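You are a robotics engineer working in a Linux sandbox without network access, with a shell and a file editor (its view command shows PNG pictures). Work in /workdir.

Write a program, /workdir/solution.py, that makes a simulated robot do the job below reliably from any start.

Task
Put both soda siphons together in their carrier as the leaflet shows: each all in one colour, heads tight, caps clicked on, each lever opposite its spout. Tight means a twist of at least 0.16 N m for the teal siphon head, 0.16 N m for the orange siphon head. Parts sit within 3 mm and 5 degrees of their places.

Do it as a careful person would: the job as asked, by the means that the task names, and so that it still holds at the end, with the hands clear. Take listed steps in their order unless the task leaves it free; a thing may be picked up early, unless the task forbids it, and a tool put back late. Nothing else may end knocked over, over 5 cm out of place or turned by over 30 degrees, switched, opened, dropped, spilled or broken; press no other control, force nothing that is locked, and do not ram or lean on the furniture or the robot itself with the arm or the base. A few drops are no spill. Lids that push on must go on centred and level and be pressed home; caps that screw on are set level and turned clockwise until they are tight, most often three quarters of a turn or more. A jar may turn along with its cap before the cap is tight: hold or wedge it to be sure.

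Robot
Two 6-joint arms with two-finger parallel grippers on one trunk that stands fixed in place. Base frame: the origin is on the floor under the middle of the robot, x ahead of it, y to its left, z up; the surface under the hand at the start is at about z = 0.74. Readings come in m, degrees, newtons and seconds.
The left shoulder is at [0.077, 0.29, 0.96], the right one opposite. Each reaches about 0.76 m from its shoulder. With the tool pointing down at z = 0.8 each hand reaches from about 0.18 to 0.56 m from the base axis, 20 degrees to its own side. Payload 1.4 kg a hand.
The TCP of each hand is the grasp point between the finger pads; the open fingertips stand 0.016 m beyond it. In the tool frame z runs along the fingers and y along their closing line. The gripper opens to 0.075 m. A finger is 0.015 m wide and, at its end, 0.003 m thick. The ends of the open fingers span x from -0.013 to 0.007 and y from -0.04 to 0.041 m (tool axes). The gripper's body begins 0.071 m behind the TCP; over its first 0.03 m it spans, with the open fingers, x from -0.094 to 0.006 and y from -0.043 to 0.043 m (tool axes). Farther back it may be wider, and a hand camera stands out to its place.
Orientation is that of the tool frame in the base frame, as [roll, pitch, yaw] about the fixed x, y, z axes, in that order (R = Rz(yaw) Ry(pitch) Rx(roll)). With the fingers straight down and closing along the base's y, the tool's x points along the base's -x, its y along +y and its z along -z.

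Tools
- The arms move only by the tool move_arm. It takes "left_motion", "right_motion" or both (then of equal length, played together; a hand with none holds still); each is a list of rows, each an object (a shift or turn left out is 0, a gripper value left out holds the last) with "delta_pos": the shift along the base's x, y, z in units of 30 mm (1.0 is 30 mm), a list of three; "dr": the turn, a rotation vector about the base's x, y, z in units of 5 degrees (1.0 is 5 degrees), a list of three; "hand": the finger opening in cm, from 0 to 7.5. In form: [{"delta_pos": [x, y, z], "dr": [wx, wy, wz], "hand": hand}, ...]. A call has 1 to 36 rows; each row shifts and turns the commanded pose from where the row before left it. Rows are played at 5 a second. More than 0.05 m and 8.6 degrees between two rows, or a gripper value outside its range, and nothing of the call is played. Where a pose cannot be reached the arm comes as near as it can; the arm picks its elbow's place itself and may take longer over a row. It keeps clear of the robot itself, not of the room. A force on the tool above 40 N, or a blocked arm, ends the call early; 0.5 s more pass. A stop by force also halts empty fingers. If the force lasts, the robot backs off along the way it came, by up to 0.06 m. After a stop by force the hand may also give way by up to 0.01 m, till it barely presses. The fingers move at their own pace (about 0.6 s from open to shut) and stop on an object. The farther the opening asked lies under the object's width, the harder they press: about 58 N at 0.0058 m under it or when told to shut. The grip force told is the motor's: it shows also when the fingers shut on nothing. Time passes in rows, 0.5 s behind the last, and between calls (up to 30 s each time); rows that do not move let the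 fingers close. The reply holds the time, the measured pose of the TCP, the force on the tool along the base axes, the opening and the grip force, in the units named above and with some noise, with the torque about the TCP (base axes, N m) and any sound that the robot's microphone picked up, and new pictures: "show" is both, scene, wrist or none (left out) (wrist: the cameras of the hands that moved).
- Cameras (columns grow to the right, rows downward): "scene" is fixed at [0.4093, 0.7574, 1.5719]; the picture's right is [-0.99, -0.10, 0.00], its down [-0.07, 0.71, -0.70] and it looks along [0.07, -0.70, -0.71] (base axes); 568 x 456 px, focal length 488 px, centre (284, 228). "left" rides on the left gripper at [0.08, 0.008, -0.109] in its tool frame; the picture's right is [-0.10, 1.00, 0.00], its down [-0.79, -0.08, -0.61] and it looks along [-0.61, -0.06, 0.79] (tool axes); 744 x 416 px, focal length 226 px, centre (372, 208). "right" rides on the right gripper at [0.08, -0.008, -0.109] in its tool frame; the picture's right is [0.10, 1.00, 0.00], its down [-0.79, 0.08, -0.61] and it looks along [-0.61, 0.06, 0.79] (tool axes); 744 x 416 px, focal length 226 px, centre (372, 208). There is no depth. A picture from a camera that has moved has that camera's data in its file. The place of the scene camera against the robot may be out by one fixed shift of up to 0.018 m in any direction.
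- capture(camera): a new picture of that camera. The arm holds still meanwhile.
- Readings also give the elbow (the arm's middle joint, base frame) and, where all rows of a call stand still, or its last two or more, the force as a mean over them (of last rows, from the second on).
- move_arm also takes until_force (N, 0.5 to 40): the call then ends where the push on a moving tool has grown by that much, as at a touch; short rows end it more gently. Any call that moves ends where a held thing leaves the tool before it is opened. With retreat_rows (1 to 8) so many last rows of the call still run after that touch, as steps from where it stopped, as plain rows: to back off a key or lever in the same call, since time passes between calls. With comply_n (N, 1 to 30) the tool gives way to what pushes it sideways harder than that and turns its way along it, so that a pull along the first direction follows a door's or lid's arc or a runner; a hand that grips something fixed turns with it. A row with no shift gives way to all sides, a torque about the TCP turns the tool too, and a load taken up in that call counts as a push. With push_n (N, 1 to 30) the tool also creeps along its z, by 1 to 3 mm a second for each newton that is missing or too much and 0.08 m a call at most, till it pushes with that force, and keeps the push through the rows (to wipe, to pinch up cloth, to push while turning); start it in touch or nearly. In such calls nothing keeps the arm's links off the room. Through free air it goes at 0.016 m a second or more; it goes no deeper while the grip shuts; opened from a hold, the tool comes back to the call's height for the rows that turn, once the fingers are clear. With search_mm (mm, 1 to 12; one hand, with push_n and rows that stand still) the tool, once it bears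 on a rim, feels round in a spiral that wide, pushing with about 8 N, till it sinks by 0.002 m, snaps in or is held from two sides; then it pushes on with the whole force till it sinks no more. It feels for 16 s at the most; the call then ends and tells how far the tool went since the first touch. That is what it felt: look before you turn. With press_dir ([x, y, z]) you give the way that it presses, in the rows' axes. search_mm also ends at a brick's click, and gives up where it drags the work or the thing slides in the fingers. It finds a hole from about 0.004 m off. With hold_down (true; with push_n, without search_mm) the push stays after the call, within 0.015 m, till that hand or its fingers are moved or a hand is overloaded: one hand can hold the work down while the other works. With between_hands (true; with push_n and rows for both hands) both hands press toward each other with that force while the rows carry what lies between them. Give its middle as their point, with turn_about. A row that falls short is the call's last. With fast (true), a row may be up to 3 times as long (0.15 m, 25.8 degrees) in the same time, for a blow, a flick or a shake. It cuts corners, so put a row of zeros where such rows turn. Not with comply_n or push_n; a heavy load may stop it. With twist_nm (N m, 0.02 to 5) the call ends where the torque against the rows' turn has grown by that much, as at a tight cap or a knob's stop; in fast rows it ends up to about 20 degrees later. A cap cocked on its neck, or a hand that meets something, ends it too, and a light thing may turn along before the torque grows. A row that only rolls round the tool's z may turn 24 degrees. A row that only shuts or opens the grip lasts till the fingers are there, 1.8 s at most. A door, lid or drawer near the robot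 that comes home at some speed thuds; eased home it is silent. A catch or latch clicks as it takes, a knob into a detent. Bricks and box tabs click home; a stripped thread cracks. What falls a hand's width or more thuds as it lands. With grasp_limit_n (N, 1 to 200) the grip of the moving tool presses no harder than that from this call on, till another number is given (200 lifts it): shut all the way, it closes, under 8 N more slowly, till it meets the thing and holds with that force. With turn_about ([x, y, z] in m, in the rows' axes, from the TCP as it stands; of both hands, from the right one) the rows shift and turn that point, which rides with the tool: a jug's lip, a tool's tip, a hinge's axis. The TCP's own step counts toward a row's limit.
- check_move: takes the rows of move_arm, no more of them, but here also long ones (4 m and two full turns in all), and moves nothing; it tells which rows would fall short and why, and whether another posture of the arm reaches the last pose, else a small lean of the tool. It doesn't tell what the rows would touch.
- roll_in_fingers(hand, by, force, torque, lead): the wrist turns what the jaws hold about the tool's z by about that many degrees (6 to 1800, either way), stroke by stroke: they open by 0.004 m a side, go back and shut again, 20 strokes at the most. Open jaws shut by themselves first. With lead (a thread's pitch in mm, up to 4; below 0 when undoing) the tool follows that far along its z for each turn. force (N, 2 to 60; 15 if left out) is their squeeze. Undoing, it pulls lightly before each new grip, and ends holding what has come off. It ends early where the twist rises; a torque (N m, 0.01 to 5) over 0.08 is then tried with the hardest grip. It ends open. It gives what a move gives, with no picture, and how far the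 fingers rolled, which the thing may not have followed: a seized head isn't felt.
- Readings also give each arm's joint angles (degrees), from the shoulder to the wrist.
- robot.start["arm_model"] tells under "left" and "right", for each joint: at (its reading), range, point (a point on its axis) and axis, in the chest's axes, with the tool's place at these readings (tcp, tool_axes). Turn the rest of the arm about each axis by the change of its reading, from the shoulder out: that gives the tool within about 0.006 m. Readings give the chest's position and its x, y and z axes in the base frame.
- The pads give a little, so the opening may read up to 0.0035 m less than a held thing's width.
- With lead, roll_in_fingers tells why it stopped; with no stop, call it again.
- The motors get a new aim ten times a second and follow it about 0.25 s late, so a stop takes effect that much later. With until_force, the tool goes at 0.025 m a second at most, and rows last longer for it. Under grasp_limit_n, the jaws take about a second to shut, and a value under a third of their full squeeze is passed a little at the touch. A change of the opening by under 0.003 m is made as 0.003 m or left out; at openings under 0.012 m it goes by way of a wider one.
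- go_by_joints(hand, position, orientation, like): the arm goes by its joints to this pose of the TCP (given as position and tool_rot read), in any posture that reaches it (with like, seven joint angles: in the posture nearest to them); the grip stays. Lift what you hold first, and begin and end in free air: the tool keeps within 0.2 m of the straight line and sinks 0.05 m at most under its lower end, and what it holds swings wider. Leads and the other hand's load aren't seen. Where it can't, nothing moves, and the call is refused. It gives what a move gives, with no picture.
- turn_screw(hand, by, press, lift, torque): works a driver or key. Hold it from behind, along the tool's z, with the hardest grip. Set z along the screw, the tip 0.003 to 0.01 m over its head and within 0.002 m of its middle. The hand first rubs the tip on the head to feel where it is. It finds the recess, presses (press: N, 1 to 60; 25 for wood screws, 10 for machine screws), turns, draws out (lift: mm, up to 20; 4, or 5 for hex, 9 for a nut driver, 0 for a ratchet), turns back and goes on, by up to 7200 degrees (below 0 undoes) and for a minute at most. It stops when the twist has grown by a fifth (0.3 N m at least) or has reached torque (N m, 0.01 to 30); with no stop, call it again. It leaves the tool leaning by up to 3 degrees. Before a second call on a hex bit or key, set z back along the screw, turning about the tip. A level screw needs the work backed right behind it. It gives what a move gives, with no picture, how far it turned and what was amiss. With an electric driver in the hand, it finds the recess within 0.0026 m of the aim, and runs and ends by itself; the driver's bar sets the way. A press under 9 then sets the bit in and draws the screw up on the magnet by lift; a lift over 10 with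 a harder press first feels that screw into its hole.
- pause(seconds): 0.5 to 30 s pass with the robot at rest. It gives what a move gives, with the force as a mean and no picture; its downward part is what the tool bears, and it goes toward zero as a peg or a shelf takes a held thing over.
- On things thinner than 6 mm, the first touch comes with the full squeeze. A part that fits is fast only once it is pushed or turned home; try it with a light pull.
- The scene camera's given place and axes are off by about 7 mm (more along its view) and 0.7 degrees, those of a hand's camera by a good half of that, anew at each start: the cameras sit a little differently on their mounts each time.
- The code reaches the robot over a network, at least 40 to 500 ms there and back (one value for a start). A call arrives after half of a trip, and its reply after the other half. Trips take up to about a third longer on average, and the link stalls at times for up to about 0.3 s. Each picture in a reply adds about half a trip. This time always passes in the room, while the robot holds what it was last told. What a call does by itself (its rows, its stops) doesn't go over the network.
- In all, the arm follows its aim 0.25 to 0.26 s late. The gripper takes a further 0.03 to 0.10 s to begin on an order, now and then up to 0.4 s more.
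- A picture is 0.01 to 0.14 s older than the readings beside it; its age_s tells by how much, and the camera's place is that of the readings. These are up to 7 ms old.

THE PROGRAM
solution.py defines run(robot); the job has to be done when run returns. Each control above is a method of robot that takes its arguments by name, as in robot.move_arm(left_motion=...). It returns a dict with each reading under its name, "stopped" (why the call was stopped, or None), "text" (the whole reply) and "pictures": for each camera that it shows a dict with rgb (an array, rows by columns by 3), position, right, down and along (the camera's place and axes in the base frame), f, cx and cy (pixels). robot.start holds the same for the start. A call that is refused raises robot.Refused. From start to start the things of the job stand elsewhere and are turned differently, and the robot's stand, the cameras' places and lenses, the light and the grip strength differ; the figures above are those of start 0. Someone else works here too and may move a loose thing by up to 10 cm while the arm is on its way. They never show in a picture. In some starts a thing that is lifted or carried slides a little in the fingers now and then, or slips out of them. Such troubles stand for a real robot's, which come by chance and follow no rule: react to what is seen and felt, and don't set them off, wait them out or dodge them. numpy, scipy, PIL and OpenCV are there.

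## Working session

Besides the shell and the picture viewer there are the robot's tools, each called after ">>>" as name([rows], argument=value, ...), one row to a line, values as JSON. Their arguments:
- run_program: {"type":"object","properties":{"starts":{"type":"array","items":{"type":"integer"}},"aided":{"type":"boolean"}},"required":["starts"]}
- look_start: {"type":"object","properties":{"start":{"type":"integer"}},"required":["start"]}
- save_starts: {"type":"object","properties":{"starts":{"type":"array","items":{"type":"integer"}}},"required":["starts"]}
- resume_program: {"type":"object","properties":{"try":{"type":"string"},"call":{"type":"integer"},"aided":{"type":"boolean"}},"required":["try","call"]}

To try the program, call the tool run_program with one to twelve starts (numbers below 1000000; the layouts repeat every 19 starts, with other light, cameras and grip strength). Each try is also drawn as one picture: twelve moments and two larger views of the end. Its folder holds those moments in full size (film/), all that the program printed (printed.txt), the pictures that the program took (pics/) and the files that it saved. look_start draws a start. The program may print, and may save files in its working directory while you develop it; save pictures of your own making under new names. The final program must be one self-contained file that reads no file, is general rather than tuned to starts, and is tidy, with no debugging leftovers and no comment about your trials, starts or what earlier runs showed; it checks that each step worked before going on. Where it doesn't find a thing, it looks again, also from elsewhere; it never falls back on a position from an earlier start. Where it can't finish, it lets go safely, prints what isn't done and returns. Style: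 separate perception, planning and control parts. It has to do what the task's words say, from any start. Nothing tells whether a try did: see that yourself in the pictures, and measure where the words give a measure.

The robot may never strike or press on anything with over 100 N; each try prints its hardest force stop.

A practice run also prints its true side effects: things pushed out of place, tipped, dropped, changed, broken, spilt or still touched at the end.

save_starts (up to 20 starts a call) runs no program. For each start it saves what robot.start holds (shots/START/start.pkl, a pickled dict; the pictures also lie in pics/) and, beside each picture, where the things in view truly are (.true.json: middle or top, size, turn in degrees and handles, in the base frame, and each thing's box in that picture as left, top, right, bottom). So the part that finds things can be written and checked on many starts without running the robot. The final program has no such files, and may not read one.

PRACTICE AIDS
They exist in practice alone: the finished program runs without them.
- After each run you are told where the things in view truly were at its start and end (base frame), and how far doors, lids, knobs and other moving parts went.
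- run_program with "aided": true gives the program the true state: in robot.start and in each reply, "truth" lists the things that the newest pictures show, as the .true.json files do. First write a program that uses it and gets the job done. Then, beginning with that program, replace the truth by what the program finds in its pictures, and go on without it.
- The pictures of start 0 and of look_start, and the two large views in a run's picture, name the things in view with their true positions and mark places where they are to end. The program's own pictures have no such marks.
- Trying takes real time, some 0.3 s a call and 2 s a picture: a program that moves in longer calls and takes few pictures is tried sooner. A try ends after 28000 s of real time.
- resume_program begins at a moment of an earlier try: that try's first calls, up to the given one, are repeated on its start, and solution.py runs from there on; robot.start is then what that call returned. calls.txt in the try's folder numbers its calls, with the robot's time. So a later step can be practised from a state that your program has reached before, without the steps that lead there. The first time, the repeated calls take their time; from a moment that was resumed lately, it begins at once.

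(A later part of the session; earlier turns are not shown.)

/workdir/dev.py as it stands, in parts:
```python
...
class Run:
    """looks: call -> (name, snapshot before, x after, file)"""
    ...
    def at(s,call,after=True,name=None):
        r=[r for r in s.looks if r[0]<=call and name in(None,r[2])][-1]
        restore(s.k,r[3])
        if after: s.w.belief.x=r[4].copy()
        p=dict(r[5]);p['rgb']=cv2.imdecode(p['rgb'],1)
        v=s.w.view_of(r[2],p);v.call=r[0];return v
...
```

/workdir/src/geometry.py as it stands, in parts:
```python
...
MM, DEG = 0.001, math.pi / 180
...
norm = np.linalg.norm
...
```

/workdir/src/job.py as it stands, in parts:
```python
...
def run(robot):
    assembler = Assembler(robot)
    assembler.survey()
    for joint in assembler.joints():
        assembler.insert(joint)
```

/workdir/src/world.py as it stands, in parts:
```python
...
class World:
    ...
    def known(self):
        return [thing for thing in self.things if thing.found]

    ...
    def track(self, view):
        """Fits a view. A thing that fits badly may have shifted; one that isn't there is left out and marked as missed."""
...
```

View /workdir/v/a.png

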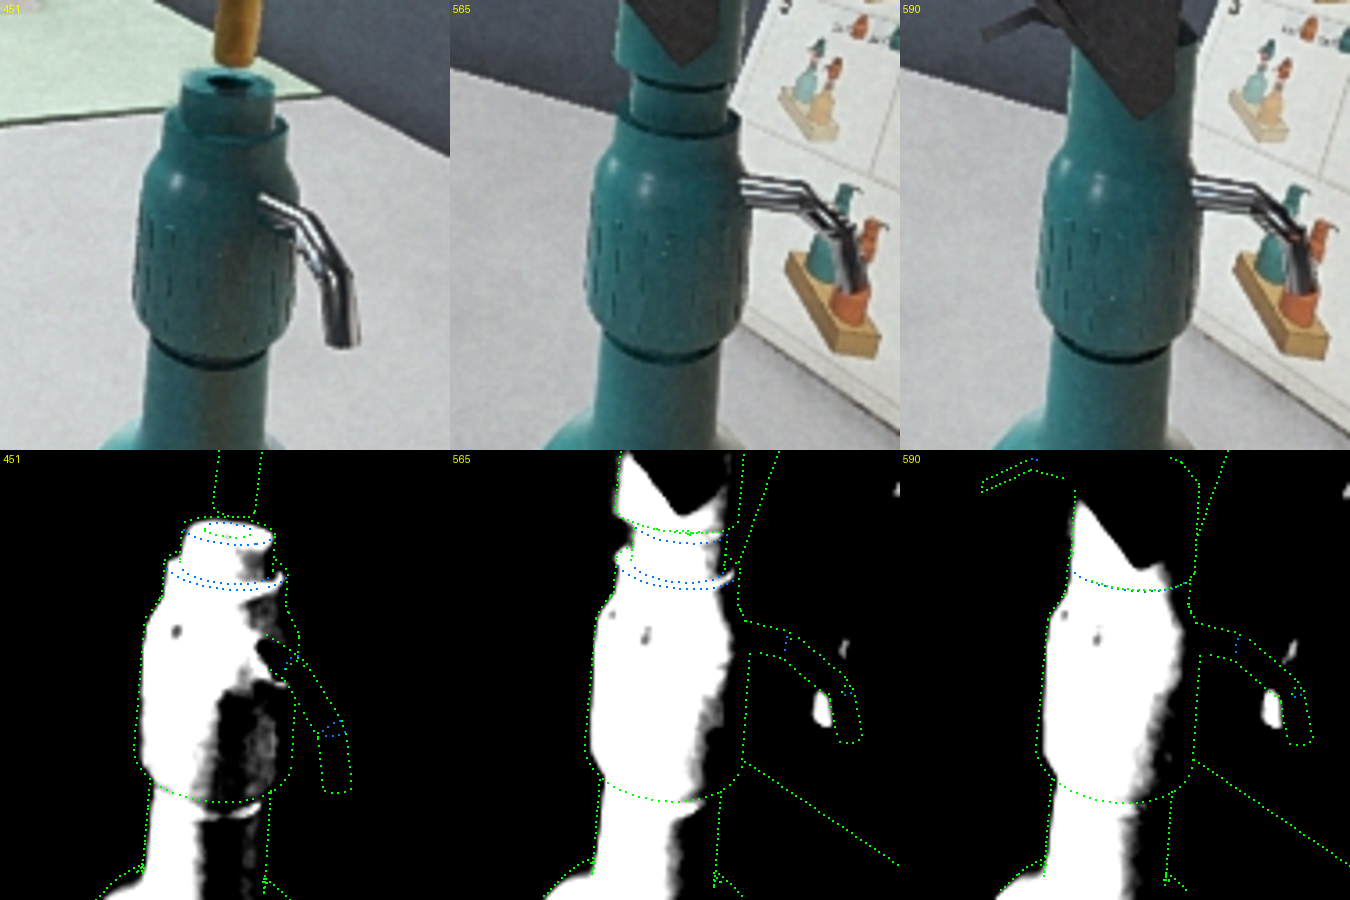

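```bash
cd /workdir && cp -r src old/src_ctx3 && cat > reg.py <<'EOF'
"""replay logged looks through track: reg.py run..."""
exec(open('/workdir/dev.py').read())
tot=[];t0=time.time()
for name in sys.argv[1:]:
    r=Run(name);w=r.w;miss=[];n=0
    for L in r.looks:
        v=r.at(L[0],False,L[2]);n+=1
        for t in w.things: t.missed=False
        s=w.track(v)
        miss+=[f'{L[0]}{L[2][0]}:{t.colour[0]}{t.kind}' for t in w.known() if t.missed]
        tot+=[(x.coloured,x.edged,norm(w.belief.x[t.slot][:3]-L[4][t.slot][:3])/MM) for t,x in s.items() if x.telling]
    print(name,n,'missed',len(miss),*miss)
tot=np.array(tot);print(len(tot),'mean',tot.mean(0),'p10',np.percentile(tot,10,0),f'{time.time()-t0:.0f}s')
EOF
ls runs; python3 reg.py 009_start0 009_start6 013 018 023 024 2>&1 | tail
```

```text
002_start0
003_start17
004_start0
004_start19
005_start19
006_start19
007_start0
007_start19
008_start0
009_start0
009_start6
010_start0
011_start0
012_start0
013_start0
014_start0
015_start0
016_start0
017_start0
018_start0
019_start0
020_start0
021_start0
022_start0
023_start0
024_start0
009_start0 46 missed 21 39l:obottle 43l:obottle 61l:obottle 62r:tbottle 65l:obottle 66r:tbottle 74l:obottle 78r:tbottle 81l:obottle 84l:tbottle 86l:tbottle 92l:tbottle 96l:tbottle 99l:tbottle 103l:tbottle 109l:tbottle 110r:obottle 112l:tbottle 113r:obottle 116l:tbottle 121l:obottle
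009_start6 25 missed 20 0l:wcarrier 0r:wcarrier 2l:wcarrier 2l:obottle 8l:obottle 11r:wcarrier 17r:wcarrier 17r:obottle 21l:bpin 21l:bpin 23l:bpin 23l:bpin 29l:bpin 29l:bpin 34l:bstand 35r:wcarrier 45r:wcarrier 51r:wcarrier 54r:wcarrier 57l:tbottle
013 14 missed 0
018 25 missed 19 256l:tbottle 267l:tbottle 267l:obottle 274l:tbottle 274l:obottle 282l:tbottle 282l:obottle 290l:tbottle 290l:obottle 299l:tbottle 299l:obottle 305l:tbottle 305l:obottle 312l:tbottle 312l:obottle 319l:tbottle 326l:tbottle 333l:tbottle 340l:tbottle
023 42 missed 9 451r:tbottle 511r:tbottle 514r:tbottle 518r:thead 555l:tbottle 562r:tbottle 565r:tbottle 576r:tbottle 576r:tcap
024 9 missed 1 590r:tcap
746 mean [0.95 0.81 0.18] p10 [0.82 0.58 0.  ] 63s
```

```bash
cd /workdir && ls && wc -l src/*.py && cat src/geometry.py src/shapes.py src/parts.py
```

```text
__pycache__
build.py
dev.json
dev.py
e1.py
e10.py
e11.py
e2.py
e3.py
e4.py
e5.py
e6.py
e7.py
e8.py
e9.py
fitshape.py
g.py
mont.py
old
pics
refit.py
reg.py
runs
shots
solution.py
src
start0
sub.py
t1.py
t10.py
t11.py
t12.py
t13.py
t14.py
t15.py
t2.py
t3.py
t4.py
t5.py
t6.py
t7.py
t8.py
t9.py
v
v.py
views0.pkl
   140 src/control.py
   130 src/debug.py
   127 src/find.py
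   184 src/geometry.py
   313 src/job.py
    66 src/parts.py
   273 src/plan.py
   139 src/shapes.py
   171 src/view.py
   394 src/world.py
  1937 total
"""Puts two soda siphons together in their carrier, step by step as the leaflet shows.

Models      rigid poses, the arms' kinematics, and the shapes of the parts and the hands
Perception  one joint estimate of the things' poses and the arms' errors, fitted to every picture
Planning    grasps, places to take hold anew, viewpoints and free paths
Control     moves that allow for soft, sticking joints
The job     the leaflet's steps, each checked before the next

Lengths are in metres (outlines of shapes in millimetres) and angles in radians.
"""
import functools
import itertools
import math

import cv2
import numpy as np
from scipy import ndimage
from scipy.linalg import block_diag
from scipy.sparse.csgraph import dijkstra
from scipy.spatial import ConvexHull
from scipy.spatial.transform import Rotation

MM, DEG = 0.001, math.pi / 180
UP = np.array([0.0, 0.0, 1.0])
TABLE = 0.74
norm = np.linalg.norm


# ======================================================================================
# Models: poses
# ======================================================================================

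def unit(v):
    return np.asarray(v, float) / (norm(v, axis=-1, keepdims=True) + 1e-12)


def wrap(angle):
    return (angle + math.pi) % (2 * math.pi) - math.pi


def pose(p=(0, 0, 0), R=np.eye(3)):
    """A 4 x 4 pose, or an array of them."""
    T = np.zeros(np.broadcast_shapes(np.shape(p)[:-1], np.shape(R)[:-2]) + (4, 4))
    T[..., :3, :3], T[..., :3, 3], T[..., 3, 3] = R, p, 1
    return T


def shift(x=0.0, y=0.0, z=0.0):
    return pose(np.stack(np.broadcast_arrays(x, y, z), -1))


def turn(axis, angle):
    """The pose that turns about the 'x', 'y' or 'z' axis."""
    i, j = {'x': (1, 2), 'y': (2, 0), 'z': (0, 1)}[axis]
    T = np.tile(np.eye(4), np.shape(angle) + (1, 1))
    T[..., i, i] = T[..., j, j] = np.cos(angle)
    T[..., j, i], T[..., i, j] = np.sin(angle), -np.sin(angle)
    return T


def inverse(T):
    R = np.swapaxes(T[..., :3, :3], -1, -2)
    return pose(-(R @ T[..., :3, 3:])[..., 0], R)


def carry(T, points):
    """One point or a list of points, moved by one pose or by each of an array of poses."""
    points = np.asarray(points, float)
    return points @ np.swapaxes(T[..., :3, :3], -1, -2) + (T[..., None, :3, 3] if points.ndim > 1 else T[..., :3, 3])


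def displacement(twist):
    return pose(twist[:3], Rotation.from_rotvec(twist[3:]).as_matrix())


def rotation_vector(T):
    return Rotation.from_matrix(T[..., :3, :3]).as_rotvec()


def adjoint(T):
    """Takes a twist (shift, turn) from the frame T to the frame that T is given in."""
    A = np.zeros((6, 6))
    A[:3, :3] = A[3:, 3:] = T[:3, :3]
    A[:3, 3:] = np.cross(T[:3, 3], T[:3, :3].T).T
    return A


def about(point, T):
    """The motion T, made about a point instead of the origin."""
    return pose(point) @ T @ pose(-np.asarray(point))


def along(a, b):
    """A pose at a whose z axis points to b."""
    z = unit(np.subtract(b, a))
    x = unit(np.cross([0, 1, 0] if abs(z[1]) < 0.9 else [1, 0, 0], z))
    return pose(a, np.column_stack([x, np.cross(z, x), z]))


def between(A, B, fractions):
    """Poses on the straight way from A to B."""
    t = np.asarray(fractions, float)[:, None]
    R = Rotation.from_rotvec(t * rotation_vector(B @ inverse(A))).as_matrix() @ A[:3, :3]
    return pose(A[:3, 3] * (1 - t) + B[:3, 3] * t, R)


def mismatch(A, B):
    """The shift and the turn that take the pose A to B."""
    return np.concatenate([B[..., :3, 3] - A[..., :3, 3], rotation_vector(B @ inverse(A))], -1)


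def heading(v):
    return math.atan2(v[1], v[0])


def angle_between(a, b):
    return math.acos(np.clip(unit(a) @ unit(b), -1, 1))


# ======================================================================================
# Models: kinematics of one arm, in the frame of its foot
# ======================================================================================

FEET = {'left': (0.06, 0.3, 0.96), 'right': (0.06, -0.3, 0.96)}
SHOULDER, UPPER_ARM, FOREARM, WRIST = 0.02, 0.264, (0.245, 0.06), 0.074
WRIST_TO_TOOL = turn('y', math.pi) @ shift(0.044, 0, 0.1663)
JOINT_LOW = np.array([-140, -88, 28, -88, -88, -118]) * DEG
JOINT_HIGH = np.array([140, 118, 175, 88, 88, 118]) * DEG


def tool_pose(point, bearing, tilt, roll=0.0):
    """The fingers lean by `tilt` from straight down toward `bearing` and are rolled about themselves."""
    return pose(point) @ turn('z', bearing) @ turn('y', math.pi - np.asarray(tilt)) @ turn('z', roll)


def joint_frames(q):
    """The frames of the six joints and, last, of the tool."""
    q = np.moveaxis(q, -1, 0)
    steps = [turn('z', q[0]), shift(x=SHOULDER) @ turn('y', q[1]), shift(z=UPPER_ARM) @ turn('y', q[2] - math.pi / 2),
             shift(FOREARM[0], 0, FOREARM[1]) @ turn('y', q[3] - math.pi / 2), shift(z=-WRIST) @ turn('x', q[4]),
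             turn('z', q[5]), WRIST_TO_TOOL]
    return np.stack(list(itertools.accumulate(steps, np.matmul)), -3)


def forward(q):
    return joint_frames(q)[..., 6, :, :]


def joint_axes(frames):
    return frames[range(6), :3, [2, 1, 1, 1, 0, 2]]


def joint_twists(frames, point):
    """How a point on the tool shifts and turns for each joint's turn, as columns."""
    axes = joint_axes(frames)
    return np.hstack([np.cross(axes, point - frames[:6, :3, 3]), axes]).T


def joints_for(T):
    """The joint angles that put the tool at T, or NaN where it is out of reach."""
    W = T @ inverse(WRIST_TO_TOOL)
    x, y, z = np.moveaxis(W[..., :3, 3], -1, 0)
    yaw = np.arctan2(y, x)
    c, s = np.cos(yaw)[..., None], np.sin(yaw)[..., None]
    ahead, aside = c * W[..., 0, :3] + s * W[..., 1, :3], c * W[..., 1, :3] - s * W[..., 0, :3]
    pitch = np.arctan2(ahead[..., 2], W[..., 2, 2])
    r, h = np.hypot(x, y) - SHOULDER + WRIST * np.sin(pitch), z + WRIST * np.cos(pitch)
    fore = math.hypot(*FOREARM)
    cosine = (r * r + h * h - UPPER_ARM ** 2 - fore ** 2) / (2 * UPPER_ARM * fore)
    bend = np.arccos(np.where(abs(cosine) <= 1, cosine, np.nan))
    shoulder = np.arctan2(r, h) - np.arctan2(fore * np.sin(bend), UPPER_ARM + fore * cosine)
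    elbow = bend + math.pi / 2 - math.atan2(*FOREARM)
    return np.stack([yaw, shoulder, elbow, wrap(pitch + math.pi - shoulder - elbow),
                     -np.arcsin(aside[..., 2].clip(-1, 1)), np.arctan2(aside[..., 0], aside[..., 1])], -1)


def weight_torques(q):
    """About what the arm's own weight puts on each joint, in N m."""
    frames = joint_frames(q)
    at = frames[:, :3, 3]
    middles = np.array([at[0], (at[1] + at[2]) / 2, (at[2] + at[3]) / 2, (at[3] + at[4]) / 2, at[4],
                        carry(frames[6], (-0.039, 0, -0.086))])
    weights = np.outer([0, 1.3, 1.0, 0.45, 0.35, 0.6], -9.81 * UP)
    return np.array([axis @ np.cross(middles[j:] - at[j], weights[j:]).sum(0) for j, axis in enumerate(joint_axes(frames))])
# ======================================================================================
# Models: shapes
# ======================================================================================
# A solid has edges (both ends, and the normals of the two faces that meet there), points
# on its skin, convex pieces that make up its silhouette, and a signed distance.

class Lathe:
    """A solid of revolution; the profile runs anticlockwise through (radius, height) in mm."""
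    CELL = 0.4 * MM

    def __init__(self, colour, profile, place=np.eye(4), sides=48):
        self.colour, self.back = colour, inverse(place)
        starts = np.array(profile, float) * MM
        ends = np.roll(starts, -1, 0)
        normals = unit((ends - starts)[:, ::-1] * [1, -1])
        step = 2 * math.pi / sides
        round_ = np.arange(sides) * step

        def spin(v, angles):
            return np.column_stack([v[0] * np.cos(angles), v[0] * np.sin(angles), np.full(len(angles), v[1])])

        edges, skin, self.pieces = [], [], []
        for a, b, normal, before in zip(starts, ends, normals, np.roll(normals, 1, 0)):
            if max(a[0], b[0]) == 0:
                continue
            cuts = np.linspace(a, b, 2 + int(norm(b - a) / 0.012))
            edges += [[spin(s, round_), spin(e, round_), spin(normal, round_ - step / 2), spin(normal, round_ + step / 2)]
                      for s, e in zip(cuts, cuts[1:])]
            if a[0] > 0:
                edges.append([spin(a, round_), spin(a, round_ + step), spin(before, round_ + step / 2), spin(normal, round_ + step / 2)])
            skin += [spin(s, np.linspace(0, 2 * math.pi, max(2, int(s[0] * 1300)))[1:])
                     for s in np.linspace(a, b, 2 + int(norm(b - a) / 0.006))[:-1]]
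            if b[1] > a[1]:
                self.pieces.append(carry(place, np.vstack([spin(a, round_[::2]), spin(b, round_[::2])])))
        edges = np.concatenate(edges, 1)
        self.edges = np.concatenate([carry(place, edges[:2]), edges[2:] @ place[:3, :3].T])
        self.skin = carry(place, np.vstack(skin))
        self.low = starts[:, 1].min() - 0.03
        self.table = self.tabulate(starts, ends)

    def tabulate(self, starts, ends):
        r, z = np.meshgrid(np.arange(1e-7, starts[:, 0].max() + 0.03, self.CELL),
                           np.arange(self.low + 1e-7, starts[:, 1].max() + 0.03, self.CELL), indexing='ij')
        grid = np.stack([r, z], -1)
        gap, inside = np.full(r.shape, 9.0), np.zeros(r.shape, bool)
        for a, b in zip(starts, ends):
            if max(a[0], b[0]) > 0:
                t = np.clip((grid - a) @ (b - a) / ((b - a) @ (b - a)), 0, 1)
                gap = np.minimum(gap, norm(grid - a - t[..., None] * (b - a), axis=-1))
                if a[1] != b[1]:
                    inside ^= ((a[1] > z) != (b[1] > z)) & (r < a[0] + (z - a[1]) * (b[0] - a[0]) / (b[1] - a[1]))
        return np.where(inside, -gap, gap)

    def distance(self, points):
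        X = carry(self.back, points)
        i, j = np.hypot(X[..., 0], X[..., 1]) / self.CELL, (X[..., 2] - self.low) / self.CELL
        row, column = np.minimum(i, self.table.shape[0] - 1), np.clip(j, 0, self.table.shape[1] - 1)
        return self.table[(row + 0.5).astype(int), (column + 0.5).astype(int)] + 0.8 * self.CELL * np.hypot(i - row, j - column)


class Hull:
    """A convex solid, given by its corners in mm."""

    def __init__(self, colour, corners, place=np.eye(4)):
        corners = carry(place, np.array(corners, float) * MM)
        hull = ConvexHull(corners)
        self.colour, self.pieces = colour, [corners]
        self.planes = np.unique(hull.equations.round(6), axis=0)
        edges, skin = [], []
        for i, (face, neighbours) in enumerate(zip(hull.simplices, hull.neighbors)):
            n = 1 + int(norm(corners[face] - corners[np.roll(face, 1)], axis=1).max() / 0.005)
            skin += [corners[face].T @ [u, v, n - u - v] / n for u in range(n + 1) for v in range(n + 1 - u)]
            for k, j in enumerate(neighbours):
                n1, n2 = hull.equations[[i, j], :3]
                if j > i and n1 @ n2 < 0.99999:
                    a, b = corners[np.delete(face, k)]
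                    cuts = np.linspace(a, b, 2 + int(norm(b - a) / 0.012))
                    edges += [[s, e, n1, n2] for s, e in zip(cuts, cuts[1:])]
        self.edges = np.array(edges).transpose(1, 0, 2)
        self.skin = np.vstack([corners, thin_out(np.array(skin), 0.004)])

    def distance(self, points):
        return (points @ self.planes[:, :3].T + self.planes[:, 3]).max(-1)


def thin_out(points, cell):
    return points[np.unique((points / cell).round(), axis=0, return_index=True)[1]]


def box(colour, xs, ys, zs, place=np.eye(4)):
    return Hull(colour, list(itertools.product(xs, ys, zs)), place)


def rod(colour, a, b, radius):
    length = norm(np.subtract(b, a))
    return Lathe(colour, [(0, 0), (radius, 0), (radius, length), (0, length)], along(np.multiply(a, MM), np.multiply(b, MM)), 16)


class Shape:
    """Solids, less hollows that are open at the top."""

    def __init__(self, solids, hollows=()):
        self.solids, self.hollows = solids, hollows
        edges = []
        for solid in solids:
            middles = solid.edges[:2].mean(0)
            buried = [other.distance(middles) < 0.2 * MM for other in solids if other is not solid]
            edges.append(solid.edges[:, ~np.any(buried, 0)] if buried else solid.edges)
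        for hollow in hollows:
            rim = hollow.edges[:, (hollow.edges[2, :, 2] > 0.99) ^ (hollow.edges[3, :, 2] > 0.99)]
            rim[2:, :, :2] *= -1
            edges.append(rim)
        self.edges = np.concatenate(edges, 1)
        self.colours = np.array([solid.colour for solid, own in zip([*solids, *hollows], edges) for _ in own[0]])
        skin = np.vstack([solid.skin for solid in solids])
        self.skin = skin[self.distance(skin) > -MM]
        self.middle = (self.skin.min(0) + self.skin.max(0)) / 2
        self.radius = norm(self.skin - self.middle, axis=1).max() + MM

    def distance(self, points):
        gap = np.min([solid.distance(points) for solid in self.solids], 0)
        for hollow in self.hollows:
            gap = np.maximum(gap, -hollow.distance(np.minimum(points, [9, 9, hollow.skin[:, 2].max() - 0.01])))
        return gap

    def hides(self, points, eye, margin=0.0):
        """Which of the points the shape hides from the eye, all in its own frame."""
        length, rays = norm(eye - points, axis=1), unit(eye - points)
        nearest = ((self.middle - points) * rays).sum(1)
        chord = np.sqrt(np.maximum((self.radius + margin) ** 2 - norm(self.middle - points, axis=1) ** 2 + nearest ** 2, 0))
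        t, end = np.maximum(nearest - chord, 0), np.minimum(nearest + chord, length)
        hidden = np.zeros(len(points), bool)
        todo = np.nonzero(t < end)[0]
        while len(todo):
            gap = self.distance(points[todo] + rays[todo] * t[todo, None]) - np.minimum(margin, 0.2 * t[todo])
            hidden[todo[gap < 0]] = True
            t[todo] += np.maximum(gap, 2 * MM)
            todo = todo[(gap >= 0) & (t[todo] < end[todo])]
        return hidden
# ======================================================================================
# Models: the parts and the robot
# ======================================================================================

POCKET_Y, POCKET_FLOOR, STAND_HOLE, STAND_FLOOR = 0.062, 0.012, 0.032, 0.008
PROFILES = {
    'bottle': [(0, 0), (35.2, 0), (37.9, 3), (37.9, 78), (37, 87), (34, 95), (28.5, 102), (20.7, 108), (15.8, 114), (15.8, 138),
               (14.7, 139), (14.7, 153.6), (14, 155), (9.2, 155), (9.2, 10), (0, 10)],
    'seal': [(4.5, 0), (7.5, 0), (8.7, 2), (8.7, 7), (13.5, 7), (13.5, 15), (5.8, 15), (4.5, 13.5)],
    'tube': [(0, 0), (4, 0), (4, 130), (9, 130), (9, 142), (0, 142)],
    'head': [(15.4, 0), (20.6, 0), (20.6, 30.9), (17.7, 35.5), (16.6, 37.8), (16.6, 46.3), (12.6, 46.3), (12.6, 55.8), (6.5, 55.8),
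             (6.5, 37), (15.4, 37)],
    'pin': [(0, 0), (5.2, 0), (5.8, 1.1), (5.8, 21.4), (7.8, 21.4), (7.8, 30.9), (7.4, 32), (0, 32)],
    'cap': [(13, 0), (16.8, 0), (16.8, 22.2), (11.9, 27.1), (0, 27.1), (0, 23), (13, 23)],
}
SPOUT = [(17, 0, 32.8), (30.7, 0, 32.8), (44.5, 0, 25.6), (47.3, 0, 15.7)]
LEVER = [(-13, 20.1), (-30.7, 21.1), (-45.5, 12.5)]
LEAFLET = (420, 297, 27)
# How a part can rest on the table, the usual way first: its lean from upright, and the turns about its own axis that go with it.
RESTS = {'carrier': [(0, None)], 'stand': [(0, None)], 'bottle': [(0, None), (90, [0])], 'seal': [(0, None), (180, None), (90, [0])],
         'tube': [(87.8, [0])], 'head': [(90, [75, -75]), (107, [69, -69]), (0, None)], 'pin': [(0, None), (180, None), (85, [0])],
         'cap': [(0, None), (180, None), (90, [105, -105])]}
ROUND = ('bottle', 'seal', 'tube', 'pin')


def part_shape(kind, colour):
    """A part stands on z = 0; a head's spout points along x, and a cap's lever the other way."""
    if kind == 'carrier':
        pockets = [Lathe(colour, [(0, 12), (39.4, 12), (39.4, 45), (0, 45)], shift(y=y)) for y in (POCKET_Y, -POCKET_Y)]
        return Shape([box(colour, (-55, 55), (-122, 122), (0, 45))], pockets)
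    if kind == 'stand':
        return Shape([box(colour, (-55, 55), (-35, 35), (0, 8)), box(colour, (-55, 55), (-20, 20), (8, 58))])
    if kind == 'leaflet':
        w, h, lean = LEAFLET
        return Shape([box(colour, (0, 4), (-w / 2, w / 2), (0, h), turn('y', lean * DEG))])
    solids = [Lathe(colour, PROFILES[kind])]
    if kind == 'head':
        solids += [rod('steel', a, b, 3.1) for a, b in zip(SPOUT, SPOUT[1:])]
    if kind == 'cap':
        solids += [Hull('steel', [(x, y, z + t) for x, z in ends for y in (-5, 5) for t in (0, 3)]) for ends in zip(LEVER, LEVER[1:])]
    return Shape(solids)


def resting(shape, lean, spin=0.0):
    """The pose of a shape that rests on the table, with the middle of its axis over the origin."""
    T = turn('y', lean * DEG) @ turn('z', spin * DEG) @ shift(z=-shape.middle[2])
    return shift(z=TABLE - carry(T, shape.solids[0].skin)[:, 2].min()) @ T


# Cuts through a finger: z, the far edge's x, and the thickness at the near and the far edge.
FINGER = [(16, -4.4, 2.2, 2.2), (12, -9.7, 3, 3), (-11, -27, 7.05, 4), (-27, -40, 13.7, 7), (-40, -57, 19, 12), (-51, -82, 23.5, 18)]
FINGER_NEAR = 6.2


def finger_shape(sign):
    cuts = [[(x, sign * y, z) for x, thick in ((FINGER_NEAR, near), (far_x, far)) for y in (0, thick)] for z, far_x, near, far in FINGER]
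    return Shape([Hull('black', a + b) for a, b in zip(cuts, cuts[1:])] + [box('black', (-88, 6), (0, sign * 23.5), (-68, -51))])


FINGERS = {sign: finger_shape(sign) for sign in (1, -1)}
PALM = Shape([box('black', (-94, 6), (-46, 46), (-101, -62)), rod('black', (-44, 0, -200), (-44, 0, -101), 32)])
CAMERA_BODY = Shape([box('black', (66, 100), (-22, 22), (-130, -97)), rod('black', (-20, 0, -135), (80, 0, -125), 9)])
# The arm's links as rods: the joint that carries one, its ends and its radius.
RODS = [(1, (0, 0, 20), (0, 0, 300), 48), (2, (-25, 0, 58), (245, 0, 60), 40), (3, (0, 0, -100), (0, 0, 30), 40),
        (3, (0, 0, -74), (85, 0, -74), 34)]
LINKS = [(joint, Shape([rod('black', a, b, radius)])) for joint, a, b, radius in RODS]
```

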